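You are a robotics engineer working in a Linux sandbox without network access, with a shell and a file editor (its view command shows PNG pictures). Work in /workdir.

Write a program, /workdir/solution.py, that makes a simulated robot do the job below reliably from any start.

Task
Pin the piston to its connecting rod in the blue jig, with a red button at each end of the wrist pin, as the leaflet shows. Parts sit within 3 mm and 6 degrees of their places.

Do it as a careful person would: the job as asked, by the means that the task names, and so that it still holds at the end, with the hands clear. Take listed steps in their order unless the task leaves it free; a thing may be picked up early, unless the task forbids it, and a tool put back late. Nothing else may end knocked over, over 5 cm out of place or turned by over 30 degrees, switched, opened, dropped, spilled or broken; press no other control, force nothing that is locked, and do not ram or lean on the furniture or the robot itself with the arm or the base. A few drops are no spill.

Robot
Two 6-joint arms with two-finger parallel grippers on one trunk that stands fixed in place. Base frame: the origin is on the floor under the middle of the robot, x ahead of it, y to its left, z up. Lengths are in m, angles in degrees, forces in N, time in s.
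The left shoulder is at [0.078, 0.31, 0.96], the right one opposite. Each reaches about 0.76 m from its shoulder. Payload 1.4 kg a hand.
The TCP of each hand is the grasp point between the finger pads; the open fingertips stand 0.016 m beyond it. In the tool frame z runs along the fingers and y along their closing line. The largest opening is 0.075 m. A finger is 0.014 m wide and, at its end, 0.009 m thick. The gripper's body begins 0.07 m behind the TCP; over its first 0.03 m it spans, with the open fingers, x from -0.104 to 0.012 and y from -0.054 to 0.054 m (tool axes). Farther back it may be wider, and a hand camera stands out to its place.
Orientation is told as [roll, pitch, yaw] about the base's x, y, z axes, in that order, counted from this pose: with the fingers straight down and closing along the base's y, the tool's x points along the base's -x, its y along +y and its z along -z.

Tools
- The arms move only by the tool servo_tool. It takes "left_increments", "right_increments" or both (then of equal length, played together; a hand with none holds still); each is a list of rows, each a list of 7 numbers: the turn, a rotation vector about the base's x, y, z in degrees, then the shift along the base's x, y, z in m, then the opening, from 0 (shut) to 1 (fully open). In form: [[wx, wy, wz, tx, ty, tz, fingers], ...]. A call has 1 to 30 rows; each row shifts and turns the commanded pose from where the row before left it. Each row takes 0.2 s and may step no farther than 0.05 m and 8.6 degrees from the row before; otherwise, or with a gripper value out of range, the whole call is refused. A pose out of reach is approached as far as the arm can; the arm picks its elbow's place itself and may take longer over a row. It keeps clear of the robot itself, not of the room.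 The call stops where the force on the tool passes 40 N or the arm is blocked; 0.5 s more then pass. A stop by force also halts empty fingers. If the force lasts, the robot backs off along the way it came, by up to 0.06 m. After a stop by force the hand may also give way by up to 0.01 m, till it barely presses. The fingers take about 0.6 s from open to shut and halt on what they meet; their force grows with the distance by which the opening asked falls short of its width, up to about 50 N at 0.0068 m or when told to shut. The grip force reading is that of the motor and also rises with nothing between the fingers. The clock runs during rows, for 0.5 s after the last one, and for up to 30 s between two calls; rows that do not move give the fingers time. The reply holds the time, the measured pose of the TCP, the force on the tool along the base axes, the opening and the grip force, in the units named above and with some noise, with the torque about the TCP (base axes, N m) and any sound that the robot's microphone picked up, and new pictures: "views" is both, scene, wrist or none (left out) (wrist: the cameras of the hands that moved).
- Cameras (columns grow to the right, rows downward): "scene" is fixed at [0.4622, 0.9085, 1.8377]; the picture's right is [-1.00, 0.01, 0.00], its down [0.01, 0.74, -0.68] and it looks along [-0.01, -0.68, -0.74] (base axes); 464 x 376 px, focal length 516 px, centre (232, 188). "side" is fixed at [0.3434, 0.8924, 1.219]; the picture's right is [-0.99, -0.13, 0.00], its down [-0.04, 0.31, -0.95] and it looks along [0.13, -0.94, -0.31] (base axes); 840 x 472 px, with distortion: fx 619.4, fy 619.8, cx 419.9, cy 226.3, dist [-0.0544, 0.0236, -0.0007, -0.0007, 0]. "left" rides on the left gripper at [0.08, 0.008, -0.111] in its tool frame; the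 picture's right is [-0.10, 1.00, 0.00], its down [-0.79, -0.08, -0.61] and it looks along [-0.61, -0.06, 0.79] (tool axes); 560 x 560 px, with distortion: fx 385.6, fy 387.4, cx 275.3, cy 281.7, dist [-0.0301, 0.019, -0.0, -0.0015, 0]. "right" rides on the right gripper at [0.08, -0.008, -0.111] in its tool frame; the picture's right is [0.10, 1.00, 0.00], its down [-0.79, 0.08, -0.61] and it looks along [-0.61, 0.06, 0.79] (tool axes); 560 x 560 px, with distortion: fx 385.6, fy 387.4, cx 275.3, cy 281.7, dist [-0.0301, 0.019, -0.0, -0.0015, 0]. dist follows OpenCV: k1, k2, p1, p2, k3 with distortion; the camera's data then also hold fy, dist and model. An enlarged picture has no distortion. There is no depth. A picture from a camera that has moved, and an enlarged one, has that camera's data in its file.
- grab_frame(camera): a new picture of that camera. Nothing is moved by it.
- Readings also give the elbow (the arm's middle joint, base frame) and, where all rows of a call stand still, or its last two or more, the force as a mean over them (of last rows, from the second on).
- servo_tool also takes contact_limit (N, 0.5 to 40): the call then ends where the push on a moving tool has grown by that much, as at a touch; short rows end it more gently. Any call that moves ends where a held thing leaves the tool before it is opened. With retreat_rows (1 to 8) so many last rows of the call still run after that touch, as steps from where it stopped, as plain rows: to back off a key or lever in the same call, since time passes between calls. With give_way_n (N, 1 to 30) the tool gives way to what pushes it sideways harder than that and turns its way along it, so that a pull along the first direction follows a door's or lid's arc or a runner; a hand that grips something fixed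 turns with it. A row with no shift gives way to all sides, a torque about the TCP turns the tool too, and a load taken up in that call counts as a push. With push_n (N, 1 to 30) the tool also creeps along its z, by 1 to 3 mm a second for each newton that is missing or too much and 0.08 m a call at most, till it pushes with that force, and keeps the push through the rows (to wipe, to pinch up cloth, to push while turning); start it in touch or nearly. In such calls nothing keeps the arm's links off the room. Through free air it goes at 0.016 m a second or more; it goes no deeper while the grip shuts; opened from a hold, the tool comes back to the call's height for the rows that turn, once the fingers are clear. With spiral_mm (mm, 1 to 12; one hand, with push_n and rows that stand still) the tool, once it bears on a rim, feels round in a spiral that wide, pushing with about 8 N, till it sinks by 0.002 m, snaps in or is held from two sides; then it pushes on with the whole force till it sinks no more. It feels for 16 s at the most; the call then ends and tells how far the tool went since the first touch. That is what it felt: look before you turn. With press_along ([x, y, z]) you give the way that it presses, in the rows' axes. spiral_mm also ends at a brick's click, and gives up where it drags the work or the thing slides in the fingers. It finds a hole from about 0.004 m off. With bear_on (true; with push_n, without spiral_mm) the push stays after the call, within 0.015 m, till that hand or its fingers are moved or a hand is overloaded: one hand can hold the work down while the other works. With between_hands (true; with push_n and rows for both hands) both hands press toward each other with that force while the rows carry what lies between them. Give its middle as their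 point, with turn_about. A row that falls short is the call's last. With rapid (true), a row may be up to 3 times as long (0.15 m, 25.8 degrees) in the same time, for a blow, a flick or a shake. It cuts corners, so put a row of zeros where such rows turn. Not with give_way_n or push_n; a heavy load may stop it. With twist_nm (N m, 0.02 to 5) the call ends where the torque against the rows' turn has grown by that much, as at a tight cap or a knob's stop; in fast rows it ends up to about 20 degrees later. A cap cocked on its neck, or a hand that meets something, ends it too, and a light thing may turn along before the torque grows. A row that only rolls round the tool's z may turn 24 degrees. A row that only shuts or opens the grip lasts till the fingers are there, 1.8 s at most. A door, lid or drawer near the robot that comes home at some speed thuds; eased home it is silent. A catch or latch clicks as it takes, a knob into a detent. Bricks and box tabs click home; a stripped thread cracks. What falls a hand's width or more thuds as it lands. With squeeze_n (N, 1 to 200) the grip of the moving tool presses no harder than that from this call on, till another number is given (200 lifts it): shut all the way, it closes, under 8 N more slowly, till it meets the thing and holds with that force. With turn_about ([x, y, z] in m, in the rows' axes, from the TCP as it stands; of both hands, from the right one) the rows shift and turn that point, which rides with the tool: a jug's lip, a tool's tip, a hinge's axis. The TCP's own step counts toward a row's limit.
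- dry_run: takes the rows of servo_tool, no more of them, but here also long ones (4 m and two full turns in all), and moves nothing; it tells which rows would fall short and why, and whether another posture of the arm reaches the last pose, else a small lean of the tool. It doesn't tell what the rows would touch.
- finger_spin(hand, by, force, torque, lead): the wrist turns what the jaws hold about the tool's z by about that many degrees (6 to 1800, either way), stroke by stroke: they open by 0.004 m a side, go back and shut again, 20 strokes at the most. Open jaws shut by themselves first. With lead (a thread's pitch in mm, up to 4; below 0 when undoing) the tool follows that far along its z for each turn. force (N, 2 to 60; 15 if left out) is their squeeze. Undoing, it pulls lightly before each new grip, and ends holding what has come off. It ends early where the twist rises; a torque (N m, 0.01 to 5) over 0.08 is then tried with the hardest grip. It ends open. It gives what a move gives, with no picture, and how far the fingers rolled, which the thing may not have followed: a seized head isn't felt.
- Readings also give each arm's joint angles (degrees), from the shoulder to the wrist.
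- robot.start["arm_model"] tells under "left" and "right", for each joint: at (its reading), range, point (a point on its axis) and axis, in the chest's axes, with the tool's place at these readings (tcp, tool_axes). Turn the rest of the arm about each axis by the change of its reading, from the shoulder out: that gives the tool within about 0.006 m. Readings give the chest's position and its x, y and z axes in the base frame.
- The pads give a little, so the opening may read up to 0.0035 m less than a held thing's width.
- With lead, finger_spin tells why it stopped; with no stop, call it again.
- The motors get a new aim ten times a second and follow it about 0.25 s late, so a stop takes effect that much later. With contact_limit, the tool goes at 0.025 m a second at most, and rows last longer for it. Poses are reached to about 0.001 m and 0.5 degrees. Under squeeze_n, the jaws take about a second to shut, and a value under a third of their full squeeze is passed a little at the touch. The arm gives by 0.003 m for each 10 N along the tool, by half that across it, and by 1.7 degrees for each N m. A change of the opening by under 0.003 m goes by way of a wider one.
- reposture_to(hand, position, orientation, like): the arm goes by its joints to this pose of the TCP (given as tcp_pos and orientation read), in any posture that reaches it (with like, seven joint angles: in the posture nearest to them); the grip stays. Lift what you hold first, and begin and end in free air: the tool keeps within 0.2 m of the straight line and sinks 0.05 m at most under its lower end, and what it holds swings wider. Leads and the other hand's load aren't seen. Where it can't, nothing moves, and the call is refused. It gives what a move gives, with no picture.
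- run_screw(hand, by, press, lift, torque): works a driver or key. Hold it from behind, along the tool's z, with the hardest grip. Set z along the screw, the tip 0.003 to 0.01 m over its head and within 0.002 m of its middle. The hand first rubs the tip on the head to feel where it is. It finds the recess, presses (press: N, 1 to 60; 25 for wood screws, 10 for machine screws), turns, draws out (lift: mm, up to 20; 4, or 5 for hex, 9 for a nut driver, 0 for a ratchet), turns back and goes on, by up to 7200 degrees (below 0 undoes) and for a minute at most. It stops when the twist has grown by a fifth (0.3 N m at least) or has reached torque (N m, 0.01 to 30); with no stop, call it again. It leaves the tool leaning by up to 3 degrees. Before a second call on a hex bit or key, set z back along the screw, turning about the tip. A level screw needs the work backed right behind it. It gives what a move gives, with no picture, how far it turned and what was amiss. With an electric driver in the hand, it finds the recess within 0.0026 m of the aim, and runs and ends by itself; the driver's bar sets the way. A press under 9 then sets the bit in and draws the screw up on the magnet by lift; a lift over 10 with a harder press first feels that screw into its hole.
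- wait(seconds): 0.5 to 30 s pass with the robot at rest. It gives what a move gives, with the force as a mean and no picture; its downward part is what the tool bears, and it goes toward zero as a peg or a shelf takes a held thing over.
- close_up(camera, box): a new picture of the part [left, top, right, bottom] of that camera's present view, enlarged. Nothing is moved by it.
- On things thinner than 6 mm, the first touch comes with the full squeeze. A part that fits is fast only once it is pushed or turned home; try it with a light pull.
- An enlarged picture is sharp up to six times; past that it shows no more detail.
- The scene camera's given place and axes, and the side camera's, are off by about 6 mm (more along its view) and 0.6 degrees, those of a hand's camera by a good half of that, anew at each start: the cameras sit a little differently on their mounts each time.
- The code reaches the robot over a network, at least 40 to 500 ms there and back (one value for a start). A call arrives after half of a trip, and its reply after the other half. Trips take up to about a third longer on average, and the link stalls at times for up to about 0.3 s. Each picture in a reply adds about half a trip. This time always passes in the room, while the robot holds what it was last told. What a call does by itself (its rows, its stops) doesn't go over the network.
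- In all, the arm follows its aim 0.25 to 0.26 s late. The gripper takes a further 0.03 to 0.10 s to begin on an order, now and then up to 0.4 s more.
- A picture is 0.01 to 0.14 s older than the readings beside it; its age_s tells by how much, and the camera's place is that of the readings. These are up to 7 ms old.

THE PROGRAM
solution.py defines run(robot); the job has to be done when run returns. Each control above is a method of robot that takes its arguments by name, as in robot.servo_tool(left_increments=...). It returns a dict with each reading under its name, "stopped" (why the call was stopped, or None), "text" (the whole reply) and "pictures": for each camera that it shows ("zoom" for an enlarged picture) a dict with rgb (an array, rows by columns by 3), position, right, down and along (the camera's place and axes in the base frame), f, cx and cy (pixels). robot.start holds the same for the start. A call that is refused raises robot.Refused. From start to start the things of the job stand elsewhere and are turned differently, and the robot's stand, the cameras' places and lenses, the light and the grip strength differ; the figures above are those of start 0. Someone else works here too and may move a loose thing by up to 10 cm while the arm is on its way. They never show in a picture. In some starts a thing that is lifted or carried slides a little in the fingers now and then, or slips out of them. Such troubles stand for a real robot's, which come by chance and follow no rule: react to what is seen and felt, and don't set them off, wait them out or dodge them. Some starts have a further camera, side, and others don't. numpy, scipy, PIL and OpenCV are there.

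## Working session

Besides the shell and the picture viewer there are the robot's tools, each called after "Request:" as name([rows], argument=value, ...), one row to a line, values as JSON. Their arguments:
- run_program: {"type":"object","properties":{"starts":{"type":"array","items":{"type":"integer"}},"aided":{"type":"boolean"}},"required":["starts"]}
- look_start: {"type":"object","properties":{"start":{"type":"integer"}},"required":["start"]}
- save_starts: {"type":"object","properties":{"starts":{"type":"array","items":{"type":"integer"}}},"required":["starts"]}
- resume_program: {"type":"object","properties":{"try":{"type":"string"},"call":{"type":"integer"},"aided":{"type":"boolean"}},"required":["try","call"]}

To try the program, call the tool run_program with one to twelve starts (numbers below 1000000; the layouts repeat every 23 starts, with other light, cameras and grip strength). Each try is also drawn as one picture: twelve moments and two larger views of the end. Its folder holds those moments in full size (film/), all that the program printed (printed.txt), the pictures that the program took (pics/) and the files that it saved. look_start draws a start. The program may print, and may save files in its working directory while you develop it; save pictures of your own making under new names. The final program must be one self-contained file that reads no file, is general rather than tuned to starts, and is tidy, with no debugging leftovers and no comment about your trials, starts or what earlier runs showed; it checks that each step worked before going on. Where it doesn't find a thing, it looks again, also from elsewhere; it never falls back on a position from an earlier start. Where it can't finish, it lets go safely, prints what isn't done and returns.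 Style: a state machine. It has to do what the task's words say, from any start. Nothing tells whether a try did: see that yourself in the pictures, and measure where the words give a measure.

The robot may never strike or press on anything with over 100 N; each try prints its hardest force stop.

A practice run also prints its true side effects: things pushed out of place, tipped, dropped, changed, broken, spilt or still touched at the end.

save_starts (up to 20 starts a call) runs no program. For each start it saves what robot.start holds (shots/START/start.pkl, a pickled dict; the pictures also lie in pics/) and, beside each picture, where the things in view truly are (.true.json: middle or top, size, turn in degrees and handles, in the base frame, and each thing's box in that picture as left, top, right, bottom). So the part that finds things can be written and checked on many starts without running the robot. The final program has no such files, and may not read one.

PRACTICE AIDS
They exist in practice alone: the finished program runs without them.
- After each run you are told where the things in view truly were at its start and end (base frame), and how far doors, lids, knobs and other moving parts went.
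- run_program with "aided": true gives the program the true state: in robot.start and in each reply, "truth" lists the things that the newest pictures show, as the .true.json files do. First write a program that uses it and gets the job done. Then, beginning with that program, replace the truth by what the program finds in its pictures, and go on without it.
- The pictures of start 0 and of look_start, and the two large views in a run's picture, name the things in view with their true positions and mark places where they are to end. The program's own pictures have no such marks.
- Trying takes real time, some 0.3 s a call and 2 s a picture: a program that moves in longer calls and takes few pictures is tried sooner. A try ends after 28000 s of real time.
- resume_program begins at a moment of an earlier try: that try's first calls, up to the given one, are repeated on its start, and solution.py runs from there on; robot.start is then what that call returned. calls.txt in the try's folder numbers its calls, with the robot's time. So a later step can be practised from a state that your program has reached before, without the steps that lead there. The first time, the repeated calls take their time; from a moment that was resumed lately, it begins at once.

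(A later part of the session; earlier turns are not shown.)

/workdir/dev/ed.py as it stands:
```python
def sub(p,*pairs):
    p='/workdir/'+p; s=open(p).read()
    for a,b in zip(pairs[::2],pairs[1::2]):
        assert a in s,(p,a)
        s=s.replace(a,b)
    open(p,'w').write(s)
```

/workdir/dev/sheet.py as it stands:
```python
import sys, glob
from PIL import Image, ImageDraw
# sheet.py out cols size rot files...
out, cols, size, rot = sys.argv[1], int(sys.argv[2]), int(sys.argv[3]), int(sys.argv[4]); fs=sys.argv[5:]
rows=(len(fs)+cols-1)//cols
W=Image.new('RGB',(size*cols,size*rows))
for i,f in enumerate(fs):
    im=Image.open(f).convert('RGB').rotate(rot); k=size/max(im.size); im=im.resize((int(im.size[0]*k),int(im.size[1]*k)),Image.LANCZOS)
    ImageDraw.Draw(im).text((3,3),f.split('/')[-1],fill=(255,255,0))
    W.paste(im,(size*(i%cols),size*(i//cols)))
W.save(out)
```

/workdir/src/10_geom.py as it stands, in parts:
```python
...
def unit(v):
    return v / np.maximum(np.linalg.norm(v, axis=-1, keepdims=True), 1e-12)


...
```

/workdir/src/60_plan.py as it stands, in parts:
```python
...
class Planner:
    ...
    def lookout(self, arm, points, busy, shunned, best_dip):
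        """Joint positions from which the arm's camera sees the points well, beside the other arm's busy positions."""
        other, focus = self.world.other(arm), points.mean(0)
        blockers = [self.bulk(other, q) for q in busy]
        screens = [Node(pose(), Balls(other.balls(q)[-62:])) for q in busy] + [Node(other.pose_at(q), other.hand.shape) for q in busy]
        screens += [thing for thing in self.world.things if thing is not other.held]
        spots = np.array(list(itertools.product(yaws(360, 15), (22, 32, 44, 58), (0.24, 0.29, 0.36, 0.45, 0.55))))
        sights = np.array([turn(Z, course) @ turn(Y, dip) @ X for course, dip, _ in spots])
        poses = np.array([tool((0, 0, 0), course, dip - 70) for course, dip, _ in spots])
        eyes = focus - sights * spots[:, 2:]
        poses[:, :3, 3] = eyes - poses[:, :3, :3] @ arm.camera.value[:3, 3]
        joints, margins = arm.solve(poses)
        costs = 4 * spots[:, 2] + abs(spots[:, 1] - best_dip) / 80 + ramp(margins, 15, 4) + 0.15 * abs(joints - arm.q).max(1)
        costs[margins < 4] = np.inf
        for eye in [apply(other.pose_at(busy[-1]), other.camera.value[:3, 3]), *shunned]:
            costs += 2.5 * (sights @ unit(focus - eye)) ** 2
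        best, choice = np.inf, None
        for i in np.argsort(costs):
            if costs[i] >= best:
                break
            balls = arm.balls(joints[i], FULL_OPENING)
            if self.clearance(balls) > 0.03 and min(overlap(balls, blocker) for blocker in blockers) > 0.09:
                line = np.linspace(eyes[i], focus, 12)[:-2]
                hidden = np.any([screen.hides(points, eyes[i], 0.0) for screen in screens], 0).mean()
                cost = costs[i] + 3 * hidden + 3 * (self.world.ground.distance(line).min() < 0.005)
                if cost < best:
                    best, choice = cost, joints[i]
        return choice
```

View /workdir/runs/053_start316/film.png

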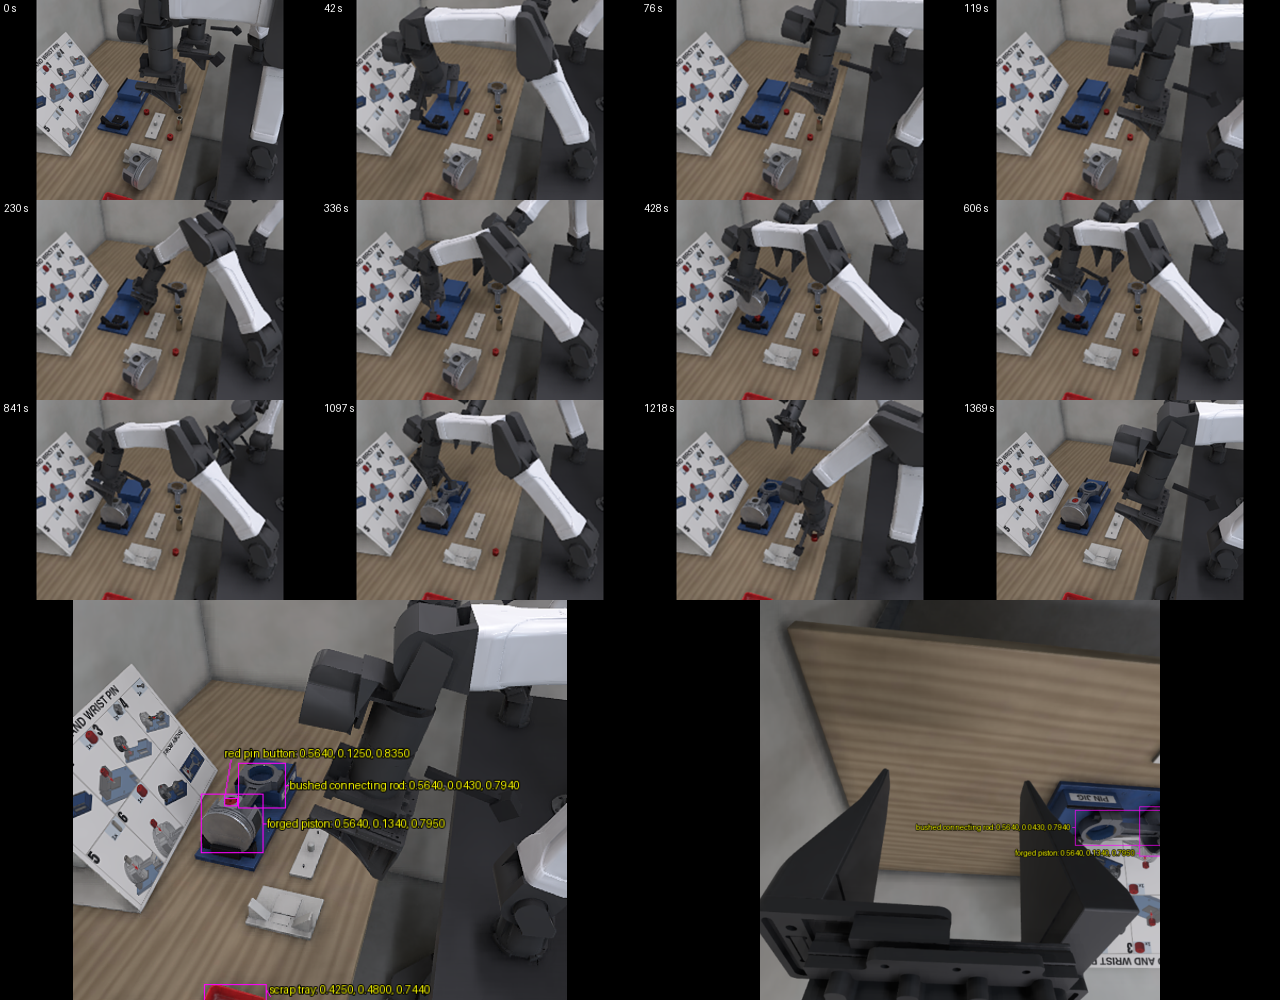

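View /workdir/runs/053_start315/film.png

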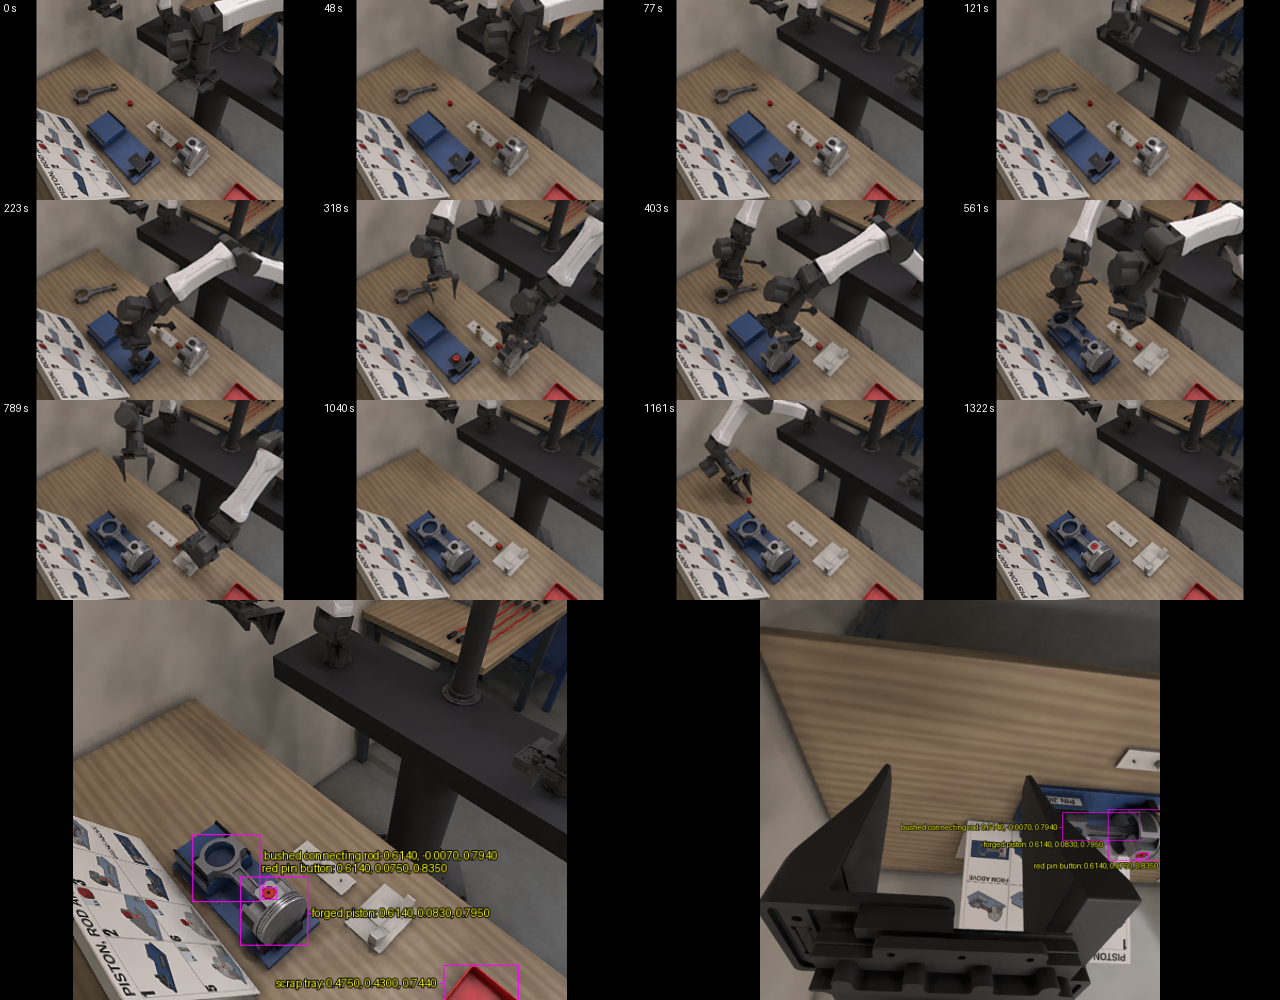

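```bash
cd /workdir; cp solution.py dev/final_053.py; rm -rf dev/src_053; cp -r src dev/src_053; ls runs/053_start316 runs/053_start316/pics | head -30; head -5 runs/053_start316/calls.txt | cut -c1-300; df -h /workdir | tail -1
```

```text
runs/053_start316:
calls.txt
film
film.png
pics
printed.txt
solution.py

runs/053_start316/pics:
000_left.json
000_left.png
000_right.json
000_right.png
000_scene.json
000_scene.png
000_side.json
000_side.png
011_left.json
011_left.png
016_left.json
016_left.png
022_left.json
022_left.png
026_left.json
026_left.png
030_left.json
030_left.png
036_right.json
036_right.png
041_right.json
1 1.7 s servo_tool
2 8.5 s servo_tool
3 14.1 s servo_tool
4 20.9 s servo_tool
5 22.5 s servo_tool
/dev/vda        252G   22G   60G  27% /
```

```bash
cd /workdir; awk '$2>760 && $2<1130' runs/053_start315/calls.txt | grep -v servo | tr '\n' ';' | cut -c1-1500; echo; ls runs/053_start315/pics/*.png | sed 's/.*\///' | tr '\n' ' ' | cut -c1-3000; echo; awk '$2>400 && $2<860' runs/053_start316/calls.txt | awk '{printf "%s:%s:%s ",$1,$2,substr($4,1,2)}'
```

```text
263 768.6 s close_up;264 768.8 s close_up;268 789.5 s grab_frame;270 795.8 s grab_frame;274 816.6 s grab_frame;276 822.7 s grab_frame;281 845.3 s grab_frame;283 851.6 s grab_frame;293 898.1 s grab_frame;296 908.6 s grab_frame;299 922.2 s grab_frame;302 930.5 s grab_frame;305 941.3 s grab_frame;309 958.6 s grab_frame;312 969.1 s grab_frame;316 983.6 s grab_frame;319 991.7 s grab_frame;322 1002.7 s grab_frame;327 1053.8 s grab_frame;329 1060.9 s grab_frame;331 1066.7 s grab_frame;333 1071.8 s grab_frame;336 1080.8 s grab_frame;341 1108.1 s grab_frame;343 1114.4 s grab_frame;

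000_left.png 000_right.png 000_scene.png 000_side.png 010_left.png 015_left.png 021_left.png 025_left.png 029_left.png 035_right.png 040_right.png 046_right.png 050_right.png 054_right.png 061_left.png 064_left.png 067_left.png 069_left.png 073_left.png 080_left.png 081_right.png 082_zoom.png 083_zoom.png 085_zoom.png 086_zoom.png 089_zoom.png 090_zoom.png 092_zoom.png 093_zoom.png 095_zoom.png 096_zoom.png 099_zoom.png 100_zoom.png 102_zoom.png 103_zoom.png 105_zoom.png 106_zoom.png 111_zoom.png 112_zoom.png 116_left.png 119_left.png 122_left.png 126_left.png 132_left.png 133_right.png 134_zoom.png 135_zoom.png 138_zoom.png 139_zoom.png 141_zoom.png 142_zoom.png 144_zoom.png 145_zoom.png 147_zoom.png 148_zoom.png 151_zoom.png 152_zoom.png 156_zoom.png 157_zoom.png 161_right.png 163_right.png 165_right.png 169_right.png 172_right.png 174_right.png 181_right.png 186_right.png 189_right.png 191_right.png 196_right.png 206_left.png 207_right.png 208_zoom.png 209_zoom.png 212_zoom.png 213_zoom.png 215_zoom.png 216_zoom.png 218_zoom.png 219_zoom.png 221_zoom.png 222_zoom.png 224_zoom.png 225_zoom.png 228_zoom.png 229_zoom.png 231_zoom.png 232_zoom.png 234_zoom.png 235_zoom.png 237_zoom.png 238_zoom.png 240_zoom.png 241_zoom.png 245_zoom.png 246_zoom.png 252_left.png 254_left.png 256_left.png 260_left.png 266_left.png 267_right.png 268_zoom.png 269_zoom.png 273_zoom.png 274_zoom.png 276_zoom.png 277_zoom.png 279_zoom.png 280_zoom.png 282_zoom.png 283_zoom.png 285_zoom.png 286_zoom.png 288_zoom.png 289_zoom.png 291_zoom.png 292_zoom.png 295_zoom.png 296_zoom.png 298_zoom.png 299_zoom.png 301_zoom.png 302_zoom.png 306_zoom.png 307_zoom.png 312_left.png 314_left.png 318_left.png 320_left.png 326_left.png 328_left.png 339_left.png 342_left.png 345_left.png 349_left.png 352_left.png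 356_right.png 359_right.png 364_right.png 367_right.png 370_right.png 376_right.png 378_right.png 380_right.png 382_right.png 385_right.png 391_right.png 393_right.png 399_right.png 403_right.png 407_right.png 409_right.png 411_right.png 414_right.png 420_left.png 421_right.png 422_zoom.png 423_zoom.png 427_zoom.png 428_zoom.png 430_zoom.png 431_zoom.png 433_zoom.png 434_zoom.png 436_zoom.png 437_zoom.png 441_zoom.png 442_zoom.png 446_zoom.png 447_zoom.png 449_zoom.png 450_zoom.png 457_zoom.png 458_zoom.png 

102:401.2:se 103:408.0:se 104:414.7:se 105:420.8:se 106:427.6:se 107:427.8:gr 108:428.2:gr 109:431.9:cl 110:432.3:cl 111:434.6:se 112:441.4:se 113:441.6:cl 114:442.0:cl 115:448.1:se 116:448.4:cl 117:448.8:cl 118:454.6:se 119:454.9:cl 120:455.3:cl 121:460.6:se 122:460.8:cl 123:461.2:cl 124:466.6:se 125:466.9:cl 126:467.3:cl 127:472.5:se 128:472.7:cl 129:473.1:cl 130:478.3:se 131:478.6:cl 132:479.0:cl 133:484.4:se 134:484.7:cl 135:485.1:cl 136:490.2:se 137:490.5:cl 138:490.9:cl 139:496.9:se 140:497.1:cl 141:497.5:cl 142:503.1:se 143:503.4:cl 144:503.8:cl 145:509.0:se 146:509.3:cl 147:509.7:cl 148:514.8:se 149:515.1:cl 150:515.5:cl 151:520.7:se 152:521.0:cl 153:521.5:cl 154:527.0:se 155:527.3:cl 156:527.7:cl 157:532.8:se 158:533.1:cl 159:533.5:cl 160:539.0:se 161:539.3:cl 162:539.8:cl 163:544.9:se 164:545.1:cl 165:545.6:cl 166:551.1:se 167:551.4:cl 168:551.8:cl 169:558.2:se 170:558.4:cl 171:558.9:cl 172:564.6:se 173:564.8:cl 174:565.2:cl 175:571.0:se 176:571.2:cl 177:571.6:cl 178:577.4:se 179:577.6:cl 180:578.0:cl 181:583.8:se 182:584.0:cl 183:584.4:cl 184:588.1:se 185:594.0:se 186:598.5:se 187:598.8:gr 188:606.0:se 189:610.2:se 190:610.5:gr 191:610.9:gr 192:612.5:cl 193:612.9:cl 194:620.3:se 195:620.6:cl 196:621.0:cl 197:626.4:se 198:626.6:cl 199:627.0:cl 200:632.6:se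 201:632.9:cl 202:633.3:cl 203:638.5:se 204:638.8:cl 205:639.2:cl 206:644.8:se 207:645.0:cl 208:645.5:cl 209:650.6:se 210:650.9:cl 211:651.3:cl 212:657.0:se 213:657.5:cl 214:657.9:cl 215:662.9:se 216:663.2:cl 217:663.6:cl 218:668.9:se 219:669.1:cl 220:669.6:cl 221:675.1:se 222:675.5:cl 223:675.9:cl 224:681.0:se 225:681.3:cl 226:681.7:cl 227:687.5:se 228:687.8:cl 229:688.1:cl 230:693.7:se 231:694.0:cl 232:694.4:cl 233:699.5:se 234:699.8:cl 235:700.2:cl 236:705.7:se 237:705.9:cl 238:706.4:cl 239:711.5:se 240:711.8:cl 241:712.2:cl 242:718.1:se 243:718.3:cl 244:718.7:cl 245:724.1:se 246:724.3:cl 247:724.7:cl 248:729.9:se 249:730.2:cl 250:730.6:cl 251:735.7:se 252:736.0:cl 253:736.4:cl 254:741.6:se 255:741.9:cl 256:742.3:cl 257:747.8:se 258:748.1:cl 259:748.5:cl 260:753.6:se 261:753.9:cl 262:754.3:cl 263:757.8:se 264:762.6:se 265:767.4:se 266:767.7:gr 267:774.7:se 268:776.9:se 269:783.7:se 270:790.5:se 271:790.8:gr 272:791.2:gr 273:793.0:cl 274:793.6:cl 275:795.6:se 276:802.4:se 277:802.6:cl 278:803.0:cl 279:808.5:se 280:808.8:cl 281:809.2:cl 282:815.0:se 283:815.2:cl 284:815.7:cl 285:821.2:se 286:821.5:cl 287:821.9:cl 288:828.5:se 289:828.8:cl 290:829.1:cl 291:832.8:se 292:835.2:se 293:841.0:se 294:841.3:cl 295:841.8:cl 296:850.2:se 297:857.0:se 298:857.3:gr 299:859.5:se 
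```

```bash
cd /workdir; d=runs/053_start315/pics; python3 dev/sheet.py pics/a.png 4 400 0 $d/312_left.png $d/314_left.png $d/318_left.png $d/320_left.png $d/326_left.png $d/328_left.png $d/376_right.png $d/378_right.png $d/380_right.png $d/382_right.png $d/385_right.png $d/391_right.png; ls runs/053_start316/pics/*.png | sed 's/.*\///' | tr '\n' ' ' | cut -c1-2600
```

```text
000_left.png 000_right.png 000_scene.png 000_side.png 011_left.png 016_left.png 022_left.png 026_left.png 030_left.png 036_right.png 041_right.png 047_right.png 051_right.png 055_right.png 060_left.png 064_left.png 069_left.png 072_left.png 074_left.png 078_left.png 086_left.png 087_right.png 088_zoom.png 089_zoom.png 091_zoom.png 092_zoom.png 095_zoom.png 096_zoom.png 098_zoom.png 099_zoom.png 101_zoom.png 102_zoom.png 105_zoom.png 106_zoom.png 108_zoom.png 109_zoom.png 114_zoom.png 115_zoom.png 120_left.png 122_left.png 124_left.png 129_left.png 139_left.png 140_right.png 141_zoom.png 142_zoom.png 145_zoom.png 146_zoom.png 148_zoom.png 149_zoom.png 152_zoom.png 153_zoom.png 155_zoom.png 156_zoom.png 158_zoom.png 159_zoom.png 161_zoom.png 162_zoom.png 164_zoom.png 165_zoom.png 168_zoom.png 169_zoom.png 171_zoom.png 172_zoom.png 174_zoom.png 175_zoom.png 177_zoom.png 178_zoom.png 181_zoom.png 182_zoom.png 184_zoom.png 185_zoom.png 187_zoom.png 188_zoom.png 190_zoom.png 191_zoom.png 193_zoom.png 194_zoom.png 197_zoom.png 198_zoom.png 200_zoom.png 201_zoom.png 203_zoom.png 204_zoom.png 206_zoom.png 207_zoom.png 209_zoom.png 210_zoom.png 213_zoom.png 214_zoom.png 216_zoom.png 217_zoom.png 219_zoom.png 220_zoom.png 224_left.png 228_left.png 229_right.png 230_zoom.png 231_zoom.png 233_zoom.png 234_zoom.png 236_zoom.png 237_zoom.png 239_zoom.png 240_zoom.png 243_zoom.png 244_zoom.png 246_zoom.png 247_zoom.png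 249_zoom.png 250_zoom.png 252_zoom.png 253_zoom.png 255_zoom.png 256_zoom.png 258_zoom.png 259_zoom.png 262_zoom.png 263_zoom.png 265_zoom.png 266_zoom.png 268_zoom.png 269_zoom.png 271_zoom.png 272_zoom.png 274_zoom.png 275_zoom.png 277_zoom.png 278_zoom.png 281_zoom.png 282_zoom.png 284_zoom.png 285_zoom.png 287_zoom.png 288_zoom.png 290_zoom.png 291_zoom.png 293_zoom.png 294_zoom.png 296_zoom.png 297_zoom.png 299_zoom.png 300_zoom.png 303_zoom.png 304_zoom.png 308_left.png 313_left.png 314_right.png 315_zoom.png 316_zoom.png 320_zoom.png 321_zoom.png 323_zoom.png 324_zoom.png 326_zoom.png 327_zoom.png 329_zoom.png 330_zoom.png 332_zoom.png 333_zoom.png 338_zoom.png 339_zoom.png 342_right.png 345_right.png 347_right.png 352_right.png 361_left.png 362_right.png 363_zoom.png 365_zoom.png 367_zoom.png 368_zoom.png 370_zoom.png 371_zoom.png 373_zoom.png 374_zoom.png 376_zoom.png 377_zoom.png 379_zoom.png 380_zoom.png 382_zoom.png 383_zoom.png 388_zoom.png 389_zoom.png 395_left.png 397_left.png 399_left.png 404_left.png 411_left.png 412_right.png 413_zoom.png 414_zoom.png 417_zoom.png 418_zoom.png 421_zoom.png 422_zoom.png 424_zoom.png 425_zoom.png 427_zoom.
```

View /workdir/pics/a.png

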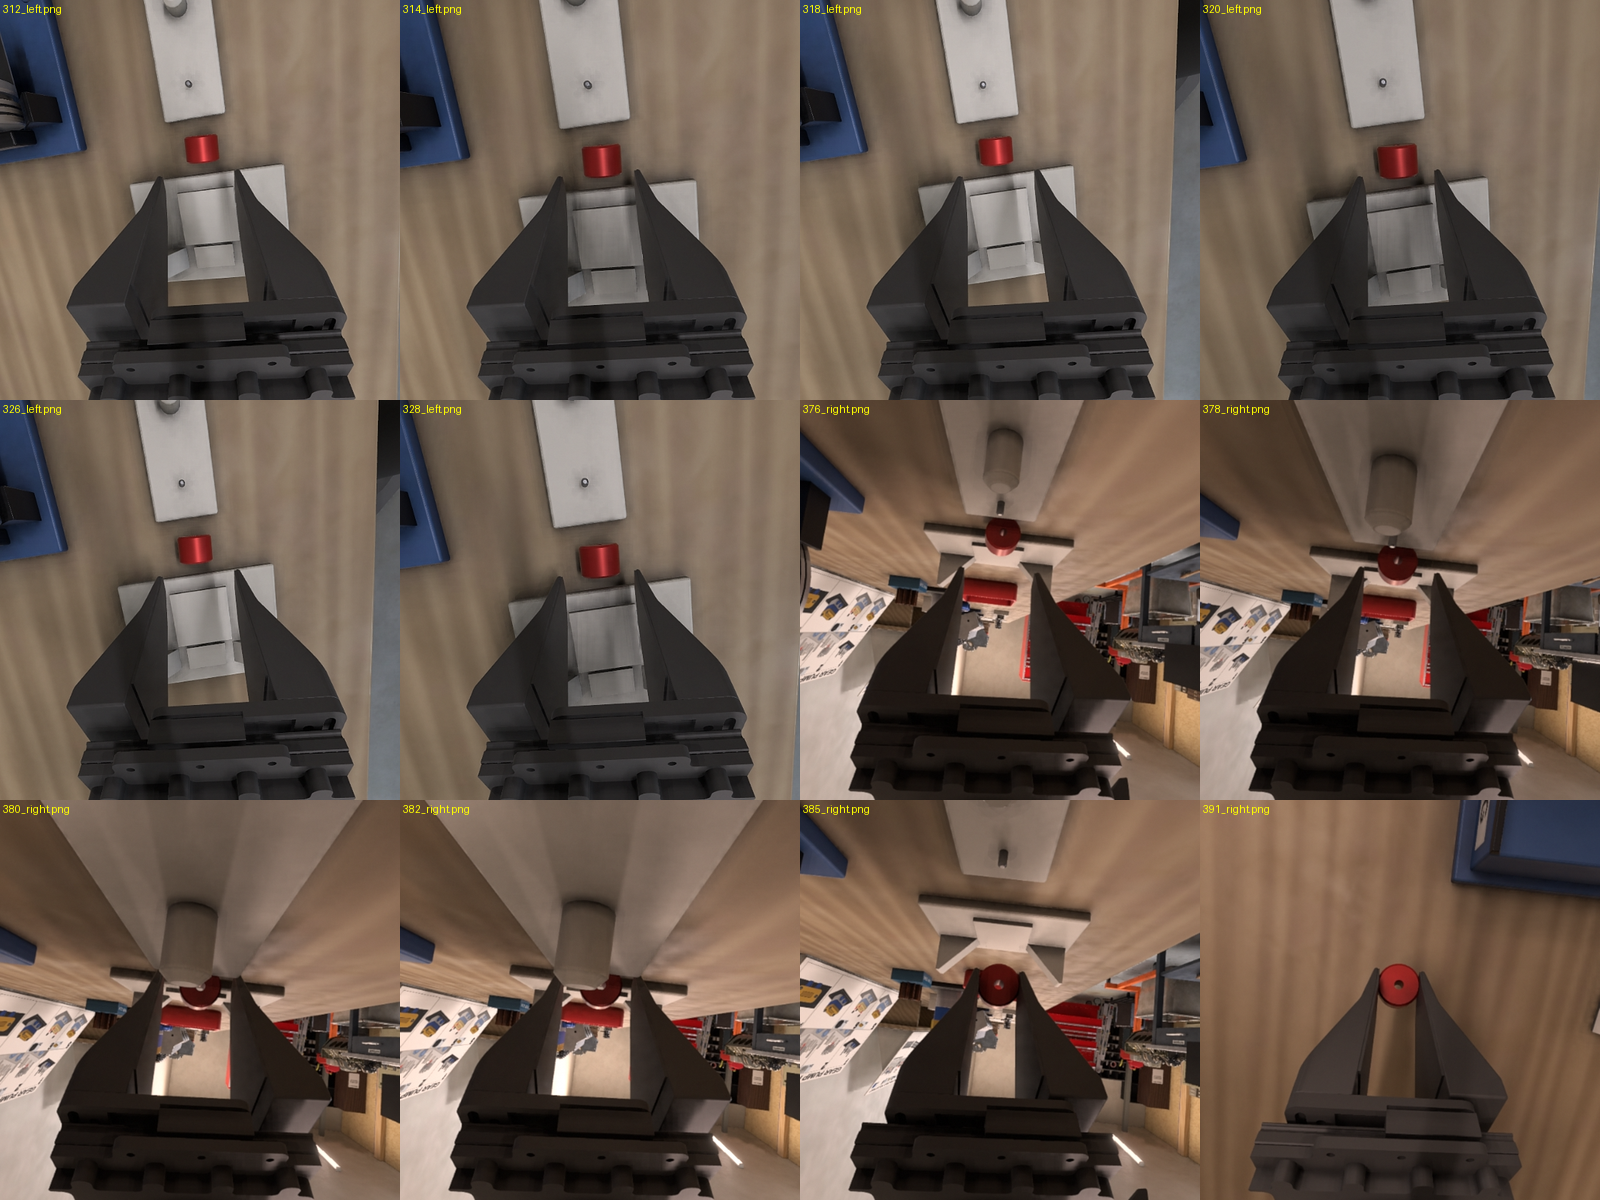

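```bash
cd /workdir; d=runs/053_start316/pics; python3 dev/sheet.py pics/a.png 6 300 0 $(for n in 161 162 181 182 197 198 206 207 219 220 246 247 262 263 281 282 303 304 326 327 329 330 332 333; do echo $d/${n}_zoom.png; done)
```

```text
(no output)
```

View /workdir/pics/a.png

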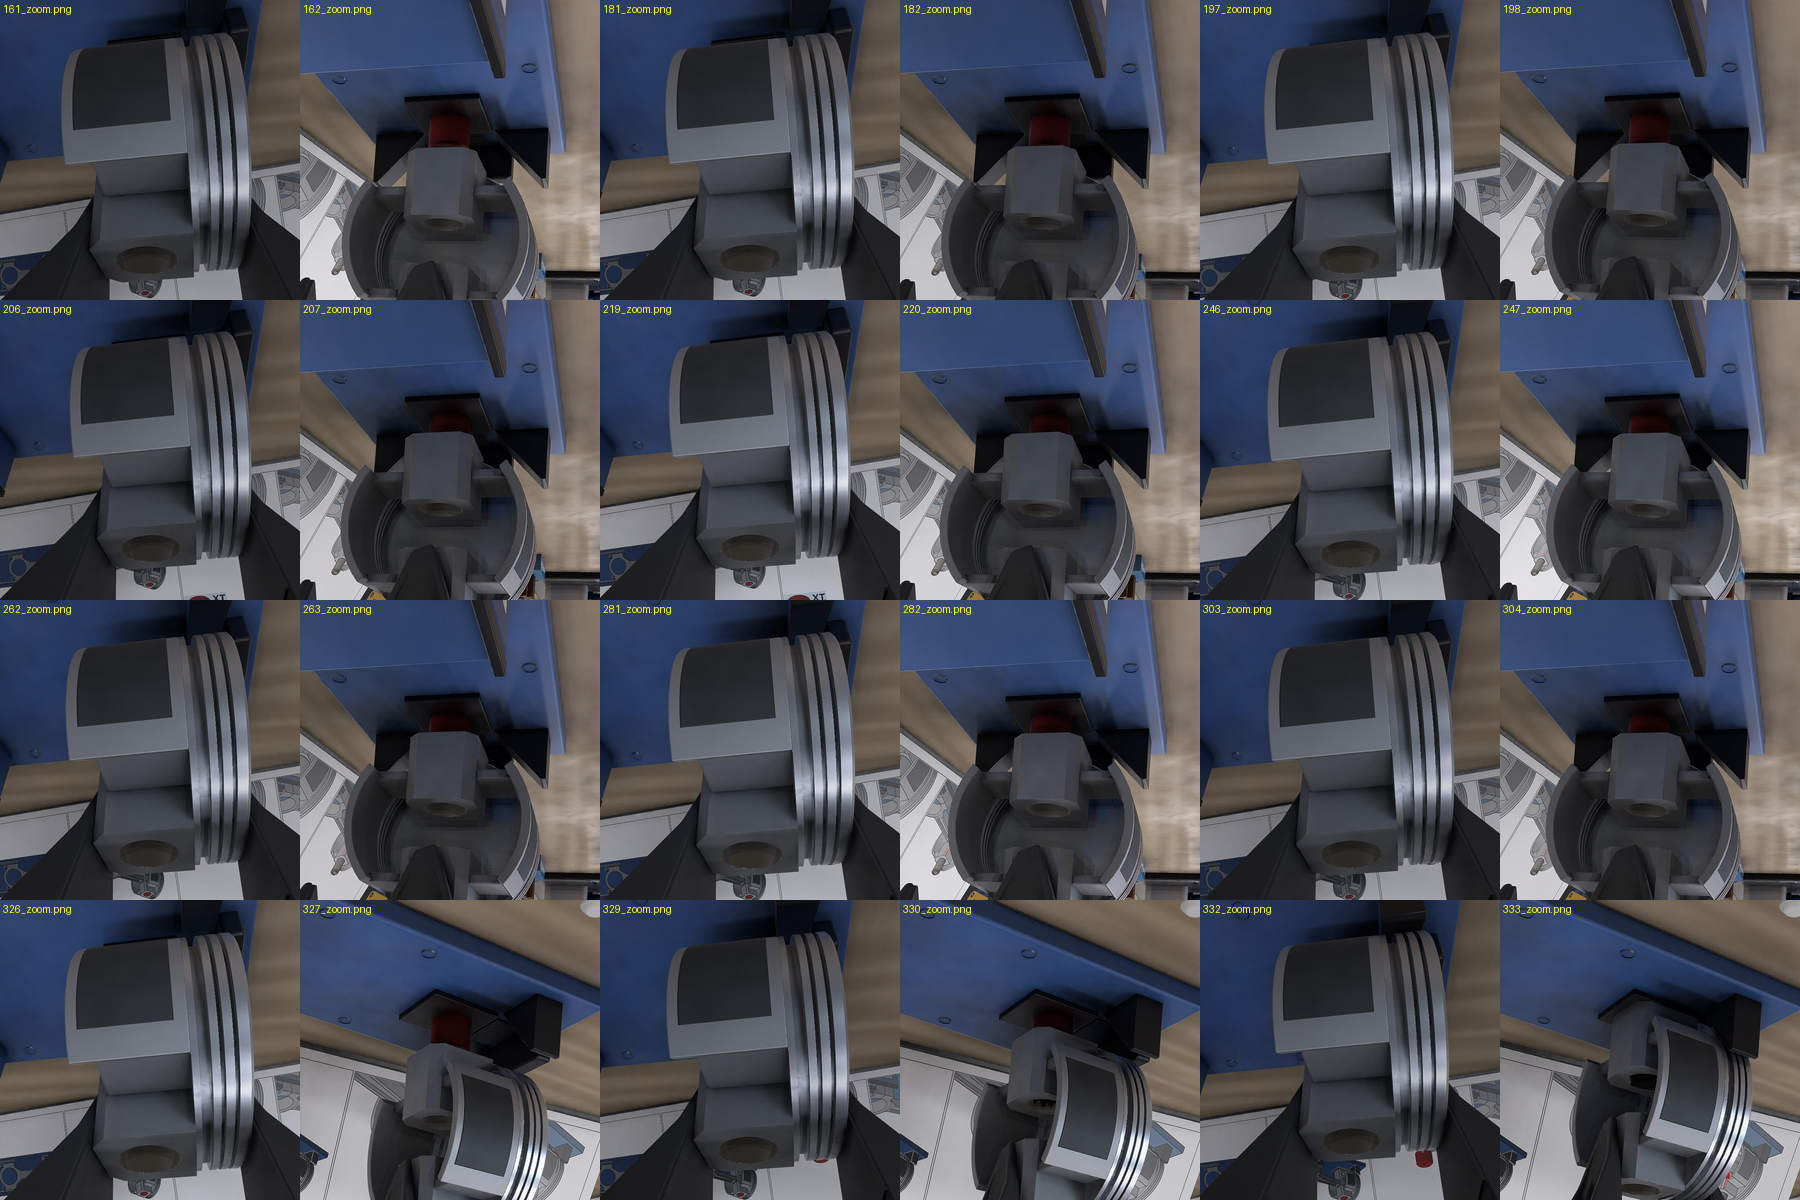

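```bash
cd /workdir; python3 - <<'E'
import sys; sys.path.insert(0,'dev')
from ed import sub
sub('src/60_plan.py',
'''            costs += 2.5 * (sights @ unit(focus - eye)) ** 2
''','''            likeness = sights @ unit(focus - eye)
            costs += 2.5 * likeness ** 2 + 1.5 * (likeness > 0.92)
''')
E
dev/mk.sh '{}'; grep -n "lookouts" src/70_job.py
```

```text
built 2347 {}
33:        self.shunned, self.lookouts, self.reviewed, self.lost_over_bore = [], [], False, False
92:        self.parkings, self.pushes, self.shunned, self.lookouts = 0, 0, [], []
145:        lookout = self.planner.lookout(arm, points, busy, self.lookouts[-2:], dip)
148:            self.lookouts.append(arm.camera.p)
```

Request:
run_program(starts=[315,317,318,319,320,321,322,323,324,325,326,327], aided=false)

```text
start 315: the program ran to its end; ended at 826 s after 271 calls; force stops 0; side effects: none; picture: runs/054_start315/film.png
truly, at the start (base frame, m): red pin button middle [0.462, 0.146, 0.741], turned -3.0 degrees; forged piston middle [0.465, 0.209, 0.791], turned -90.0 degrees; bushed connecting rod middle [0.521, -0.314, 0.742], turned -24.0 degrees; steel wrist pin middle [0.483, 0.057, 0.769], turned -37.0 degrees; red pin button middle [0.456, -0.151, 0.739], turned 69.0 degrees; scrap tray middle [0.475, 0.43, 0.744], turned -90.0 degrees
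truly, at the end (base frame, m): red pin button middle [0.616, 0.074, 0.835], turned -67.0 degrees; forged piston middle [0.615, 0.083, 0.795], turned -90.0 degrees; bushed connecting rod middle [0.615, -0.008, 0.794], turned -90.0 degrees; steel wrist pin middle [0.616, 0.074, 0.795], turned -2.0 degrees; red pin button middle [0.615, 0.075, 0.754], turned 80.0 degrees; scrap tray middle [0.475, 0.43, 0.744], turned -90.0 degrees
The piston is pinned to its rod, with a button at each end.

start 317: the program ran to its end; ended at 946 s after 310 calls; force stops 0; side effects: none; picture: runs/054_start317/film.png
truly, at the start (base frame, m): red pin button middle [0.34, 0.17, 0.739], turned -168.0 degrees; forged piston middle [0.442, 0.219, 0.79], turned -130.0 degrees; bushed connecting rod middle [0.41, -0.077, 0.742], turned -154.0 degrees; steel wrist pin middle [0.32, 0.114, 0.761], turned -27.0 degrees; red pin button middle [0.42, 0.084, 0.747], turned 91.0 degrees; scrap tray middle [0.425, 0.48, 0.744], turned -90.0 degrees; rusty gear middle [0.575, 0.52, 0.764], turned -90.0 degrees
truly, at the end (base frame, m): red pin button middle [0.564, 0.125, 0.835], turned -96.0 degrees; forged piston middle [0.564, 0.133, 0.795], turned -92.0 degrees; bushed connecting rod middle [0.564, 0.042, 0.794], turned -90.0 degrees; steel wrist pin middle [0.564, 0.125, 0.795], turned 69.0 degrees; red pin button middle [0.564, 0.125, 0.754], turned 156.0 degrees; scrap tray middle [0.425, 0.48, 0.744], turned -90.0 degrees; black cover nut middle [0.507, 0.627, 0.827], turned -90.0 degrees
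The piston is pinned to its rod, with a button at each end.

start 318: the program ran to its end; ended at 1399 s after 485 calls; force stops 0; side effects: none; picture: runs/054_start318/film.png
truly, at the start (base frame, m): red pin button middle [0.302, -0.028, 0.739], turned -106.0 degrees; forged piston middle [0.379, 0.22, 0.759], turned -143.0 degrees; bushed connecting rod middle [0.394, -0.337, 0.742], turned 0.0 degrees; steel wrist pin middle [0.439, 0.028, 0.761], turned -97.0 degrees; red pin button middle [0.383, -0.155, 0.739], turned -80.0 degrees; scrap tray middle [0.375, 0.331, 0.744], turned -90.0 degrees; rusty gear middle [0.525, 0.37, 0.764], turned -90.0 degrees; gear carton middle [0.525, 0.37, 0.74], turned -90.0 degrees; piston leaflet middle [0.715, -0.001, 0.863], turned -87.0 degrees; black cover nut middle [0.457, 0.477, 0.827], turned -90.0 degrees
truly, at the end (base frame, m): red pin button middle [0.515, -0.025, 0.754], turned 113.0 degrees; forged piston middle [0.515, -0.016, 0.795], turned -92.0 degrees; bushed connecting rod middle [0.516, -0.108, 0.794], turned -89.0 degrees; steel wrist pin middle [0.515, -0.025, 0.795], turned -44.0 degrees; red pin button middle [0.514, -0.025, 0.835], turned 21.0 degrees; scrap tray middle [0.375, 0.331, 0.744], turned -90.0 degrees; black cover nut middle [0.457, 0.477, 0.827], turned -90.0 degrees; gold pump cover middle [0.475, 0.52, 0.814], turned -90.0 degrees; blue gear housing middle [0.475, 0.52, 0.792], turned -90.0 degrees; rusty gear middle [0.525, 0.37, 0.764], turned -90.0 degrees; gear carton middle [0.525, 0.37, 0.74], turned -90.0 degrees
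Setback: the rod did not find its way in.
The piston is pinned to its rod, with a button at each end.

start 319: the program ran to its end; ended at 1232 s after 386 calls; force stops 0; side effects: none; picture: runs/054_start319/film.png
truly, at the start (base frame, m): red pin button middle [0.429, 0.256, 0.743], turned 50.0 degrees; forged piston middle [0.389, 0.387, 0.78], turned -177.0 degrees; bushed connecting rod middle [0.509, -0.183, 0.742], turned 139.0 degrees; steel wrist pin middle [0.393, 0.165, 0.761], turned -64.0 degrees; red pin button middle [0.375, 0.099, 0.739], turned -51.0 degrees; scrap tray middle [0.475, 0.53, 0.744], turned -90.0 degrees
truly, at the end (base frame, m): red pin button middle [0.616, 0.175, 0.835], turned 94.0 degrees; forged piston middle [0.616, 0.183, 0.795], turned -90.0 degrees; bushed connecting rod middle [0.616, 0.093, 0.794], turned -90.0 degrees; steel wrist pin middle [0.616, 0.175, 0.795], turned -26.0 degrees; red pin button middle [0.616, 0.175, 0.754], turned -79.0 degrees; scrap tray middle [0.475, 0.53, 0.744], turned -90.0 degrees
Setback: the right arm was stopped: stopped in row 16 (right hand): the arm was blocked; the commanded pose is now the measured one.
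The piston is pinned to its rod, with a button at each end.

start 320: the program ran to its end; ended at 1954 s after 542 calls; force stops 0; side effects: none; picture: runs/054_start320/film.png
truly, at the start (base frame, m): red pin button middle [0.404, 0.185, 0.739], turned -175.0 degrees; forged piston middle [0.4, 0.332, 0.784], turned 128.0 degrees; bushed connecting rod middle [0.606, -0.231, 0.742], turned 141.0 degrees; steel wrist pin middle [0.519, 0.089, 0.761], turned -175.0 degrees; red pin button middle [0.485, -0.084, 0.739], turned -173.0 degrees; scrap tray middle [0.475, 0.48, 0.744], turned -90.0 degrees
truly, at the end (base frame, m): red pin button middle [0.614, 0.125, 0.754], turned 157.0 degrees; forged piston middle [0.614, 0.133, 0.795], turned -90.0 degrees; bushed connecting rod middle [0.614, 0.042, 0.794], turned -90.0 degrees; steel wrist pin middle [0.614, 0.124, 0.795], turned 23.0 degrees; red pin button middle [0.614, 0.124, 0.835], turned 157.0 degrees; scrap tray middle [0.475, 0.48, 0.744], turned -90.0 degrees
Setback: the left arm was stopped: stopped in row 19 (left hand): the held thing left the tool; the commanded pose is now the measured one.
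Setback: the left arm was stopped: stopped in row 14 (left hand): the held thing left the tool; the commanded pose is now the measured one.
Setback: the right arm was stopped: stopped in row 20 (right hand): the held thing left the tool; the commanded pose is now the measured one.
The piston is pinned to its rod, with a button at each end.

start 321: the program ran to its end; ended at 1328 s after 375 calls; force stops 0; side effects: none; picture: runs/054_start321/film.png
truly, at the start (base frame, m): red pin button middle [0.288, 0.131, 0.739], turned 16.0 degrees; forged piston middle [0.406, 0.381, 0.784], turned 92.0 degrees; bushed connecting rod middle [0.385, -0.121, 0.742], turned -72.0 degrees; steel wrist pin middle [0.381, 0.044, 0.761], turned -88.0 degrees; red pin button middle [0.422, 0.128, 0.739], turned -159.0 degrees; scrap tray middle [0.375, 0.53, 0.744], turned -90.0 degrees
truly, at the end (base frame, m): red pin button middle [0.515, 0.175, 0.754], turned -91.0 degrees; forged piston middle [0.516, 0.183, 0.795], turned -90.0 degrees; bushed connecting rod middle [0.515, 0.092, 0.794], turned -90.0 degrees; steel wrist pin middle [0.516, 0.175, 0.795], turned -45.0 degrees; red pin button middle [0.516, 0.174, 0.835], turned 97.0 degrees; scrap tray middle [0.375, 0.53, 0.744], turned -90.0 degrees; rusty gear middle [0.525, 0.57, 0.764], turned -90.0 degrees; black cover nut middle [0.457, 0.677, 0.827], turned -90.0 degrees
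Setback: the right arm was stopped: stopped in row 13 (right hand): the held thing left the tool; the commanded pose is now the measured one.
The piston is pinned to its rod, with a button at each end.

start 322: the program ran to its end; ended at 1274 s after 377 calls; force stops 0; side effects: none; picture: runs/054_start322/film.png
truly, at the start (base frame, m): red pin button middle [0.375, 0.039, 0.739], turned 112.0 degrees; forged piston middle [0.497, 0.095, 0.784], turned -2.0 degrees; bushed connecting rod middle [0.496, -0.314, 0.742], turned 162.0 degrees; steel wrist pin middle [0.465, 0.005, 0.769], turned 90.0 degrees; red pin button middle [0.387, -0.009, 0.739], turned -99.0 degrees; scrap tray middle [0.475, 0.38, 0.744], turned -90.0 degrees; black cover nut middle [0.557, 0.527, 0.827], turned -90.0 degrees; black cover nut middle [0.592, 0.527, 0.827], turned -90.0 degrees; gold pump cover middle [0.575, 0.57, 0.814], turned -90.0 degrees; blue gear housing middle [0.575, 0.57, 0.792], turned -90.0 degrees; black cover nut middle [0.575, 0.616, 0.827], turned -90.0 degrees; rusty gear middle [0.625, 0.42, 0.764], turned -90.0 degrees; gear carton middle [0.625, 0.42, 0.74], turned -90.0 degrees
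truly, at the end (base frame, m): red pin button middle [0.614, 0.025, 0.754], turned 130.0 degrees; forged piston middle [0.614, 0.034, 0.795], turned -90.0 degrees; bushed connecting rod middle [0.614, -0.057, 0.794], turned -90.0 degrees; steel wrist pin middle [0.614, 0.025, 0.795], turned 152.0 degrees; red pin button middle [0.614, 0.026, 0.835], turned -24.0 degrees; scrap tray middle [0.475, 0.38, 0.744], turned -90.0 degrees; black cover nut middle [0.557, 0.527, 0.827], turned -90.0 degrees; black cover nut middle [0.592, 0.527, 0.827], turned -90.0 degrees
Setback: the piston is stuck.
The piston is pinned to its rod, with a button at each end.

start 323: the program ran to its end; ended at 1338 s after 401 calls; force stops 0; side effects: none; picture: runs/054_start323/film.png
truly, at the start (base frame, m): red pin button middle [0.62, 0.226, 0.739], turned 15.0 degrees; forged piston middle [0.447, 0.343, 0.78], turned 126.0 degrees; bushed connecting rod middle [0.545, -0.244, 0.742], turned 139.0 degrees; steel wrist pin middle [0.517, 0.075, 0.761], turned 77.0 degrees; red pin button middle [0.419, 0.005, 0.739], turned 176.0 degrees; scrap tray middle [0.475, 0.48, 0.744], turned -90.0 degrees; black cover nut middle [0.557, 0.627, 0.827], turned -90.0 degrees; gold pump cover middle [0.575, 0.67, 0.814], turned -90.0 degrees; blue gear housing middle [0.575, 0.67, 0.792], turned -90.0 degrees; black cover nut middle [0.575, 0.716, 0.827], turned -90.0 degrees
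truly, at the end (base frame, m): red pin button middle [0.614, 0.125, 0.835], turned -5.0 degrees; forged piston middle [0.614, 0.134, 0.795], turned -90.0 degrees; bushed connecting rod middle [0.614, 0.043, 0.794], turned -90.0 degrees; steel wrist pin middle [0.614, 0.125, 0.795], turned 93.0 degrees; scrap tray middle [0.475, 0.48, 0.744], turned -90.0 degrees
Setback: the left arm was stopped: stopped in row 16 (left hand): the held thing left the tool; the commanded pose is now the measured one.
The piston is pinned to its rod, with a button at each end.

start 324: the program ran to its end; ended at 1295 s after 353 calls; force stops 0; side effects: none; picture: runs/054_start324/film.png
truly, at the start (base frame, m): red pin button middle [0.409, 0.08, 0.739], turned -90.0 degrees; forged piston middle [0.439, 0.295, 0.781], turned 23.0 degrees; bushed connecting rod middle [0.537, -0.304, 0.742], turned -43.0 degrees; steel wrist pin middle [0.561, 0.123, 0.761], turned 3.0 degrees; red pin button middle [0.448, -0.077, 0.743], turned -38.0 degrees; scrap tray middle [0.474, 0.392, 0.744], turned -93.0 degrees; black cover nut middle [0.557, 0.527, 0.827], turned -90.0 degrees; black cover nut middle [0.592, 0.527, 0.827], turned -90.0 degrees; gold pump cover middle [0.575, 0.571, 0.814], turned -90.0 degrees; blue gear housing middle [0.575, 0.571, 0.792], turned -90.0 degrees; rusty gear middle [0.625, 0.42, 0.764], turned -90.0 degrees
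truly, at the end (base frame, m): red pin button middle [0.615, 0.025, 0.754], turned -90.0 degrees; forged piston middle [0.615, 0.033, 0.795], turned -90.0 degrees; bushed connecting rod middle [0.614, -0.058, 0.794], turned -90.0 degrees; steel wrist pin middle [0.614, 0.025, 0.795], turned 39.0 degrees; red pin button middle [0.614, 0.025, 0.835], turned 8.0 degrees; scrap tray middle [0.474, 0.392, 0.744], turned -93.0 degrees; black cover nut middle [0.557, 0.527, 0.827], turned -90.0 degrees; black cover nut middle [0.592, 0.527, 0.827], turned -90.0 degrees
Setback: the rod is not where it was expected.
The piston is pinned to its rod, with a button at each end.

start 325: the program ran to its end; ended at 1293 s after 452 calls; force stops 0; side effects: none; picture: runs/054_start325/film.png
truly, at the start (base frame, m): red pin button middle [0.331, 0.161, 0.739], turned 8.0 degrees; forged piston middle [0.58, 0.238, 0.781], turned 113.0 degrees; bushed connecting rod middle [0.368, -0.159, 0.742], turned -80.0 degrees; steel wrist pin middle [0.472, 0.071, 0.761], turned -62.0 degrees; red pin button middle [0.337, -0.001, 0.739], turned -111.0 degrees; scrap tray middle [0.425, 0.43, 0.744], turned -90.0 degrees
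truly, at the end (base frame, m): red pin button middle [0.564, 0.074, 0.835], turned 69.0 degrees; forged piston middle [0.564, 0.083, 0.795], turned -90.0 degrees; bushed connecting rod middle [0.564, -0.008, 0.794], turned -90.0 degrees; steel wrist pin middle [0.564, 0.074, 0.795], turned -112.0 degrees; red pin button middle [0.564, 0.075, 0.754], turned -144.0 degrees; scrap tray middle [0.425, 0.43, 0.744], turned -90.0 degrees; black cover nut middle [0.507, 0.577, 0.827], turned -90.0 degrees; black cover nut middle [0.542, 0.577, 0.827], turned -90.0 degrees; rusty gear middle [0.575, 0.47, 0.764], turned -90.0 degrees
Setback: the button has moved.
Setback: the piston did not find its way in.
The piston is pinned to its rod, with a button at each end.

start 326: the program ran to its end; ended at 1586 s after 435 calls; force stops 0; side effects: none; picture: runs/054_start326/film.png
truly, at the start (base frame, m): red pin button middle [0.571, 0.2, 0.739], turned -100.0 degrees; forged piston middle [0.47, 0.279, 0.781], turned 5.0 degrees; bushed connecting rod middle [0.443, -0.118, 0.742], turned -155.0 degrees; steel wrist pin middle [0.402, 0.111, 0.761], turned -101.0 degrees; red pin button middle [0.502, 0.1, 0.739], turned 172.0 degrees; scrap tray middle [0.475, 0.43, 0.744], turned -90.0 degrees
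truly, at the end (base frame, m): red pin button middle [0.614, 0.075, 0.754], turned -158.0 degrees; forged piston middle [0.614, 0.084, 0.795], turned -90.0 degrees; bushed connecting rod middle [0.614, -0.007, 0.794], turned -90.0 degrees; steel wrist pin middle [0.614, 0.075, 0.795], turned -55.0 degrees; red pin button middle [0.614, 0.075, 0.835], turned 144.0 degrees; scrap tray middle [0.475, 0.43, 0.744], turned -90.0 degrees; black cover nut middle [0.557, 0.577, 0.827], turned -90.0 degrees
Setback: the left arm was stopped: stopped in row 12 (left hand): the held thing left the tool; the commanded pose is now the measured one.
Setback: the left arm was stopped: stopped in row 11 (left hand): the held thing left the tool; the commanded pose is now the measured one.
The piston is pinned to its rod, with a button at each end.

start 327: the program ran to its end; ended at 1149 s after 359 calls; force stops 0; side effects: none; picture: runs/054_start327/film.png
truly, at the start (base frame, m): red pin button middle [0.306, 0.039, 0.739], turned 116.0 degrees; forged piston middle [0.428, 0.379, 0.759], turned 143.0 degrees; bushed connecting rod middle [0.451, -0.224, 0.742], turned 1.0 degrees; steel wrist pin middle [0.345, 0.065, 0.742], turned -104.0 degrees; red pin button middle [0.358, -0.085, 0.739], turned 52.0 degrees; scrap tray middle [0.346, 0.473, 0.744], turned -160.0 degrees
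truly, at the end (base frame, m): red pin button middle [0.564, 0.075, 0.835], turned 153.0 degrees; forged piston middle [0.564, 0.083, 0.795], turned -90.0 degrees; bushed connecting rod middle [0.564, -0.008, 0.794], turned -90.0 degrees; steel wrist pin middle [0.563, 0.075, 0.795], turned -90.0 degrees; red pin button middle [0.564, 0.075, 0.754], turned 15.0 degrees; scrap tray middle [0.346, 0.473, 0.744], turned -160.0 degrees; black cover nut middle [0.507, 0.577, 0.827], turned -90.0 degrees; black cover nut middle [0.542, 0.577, 0.827], turned -90.0 degrees; rusty gear middle [0.575, 0.47, 0.764], turned -90.0 degrees; gear carton middle [0.575, 0.47, 0.74], turned -90.0 degrees; gold pump cover middle [0.525, 0.62, 0.814], turned -90.0 degrees
The piston is pinned to its rod, with a button at each end.
```

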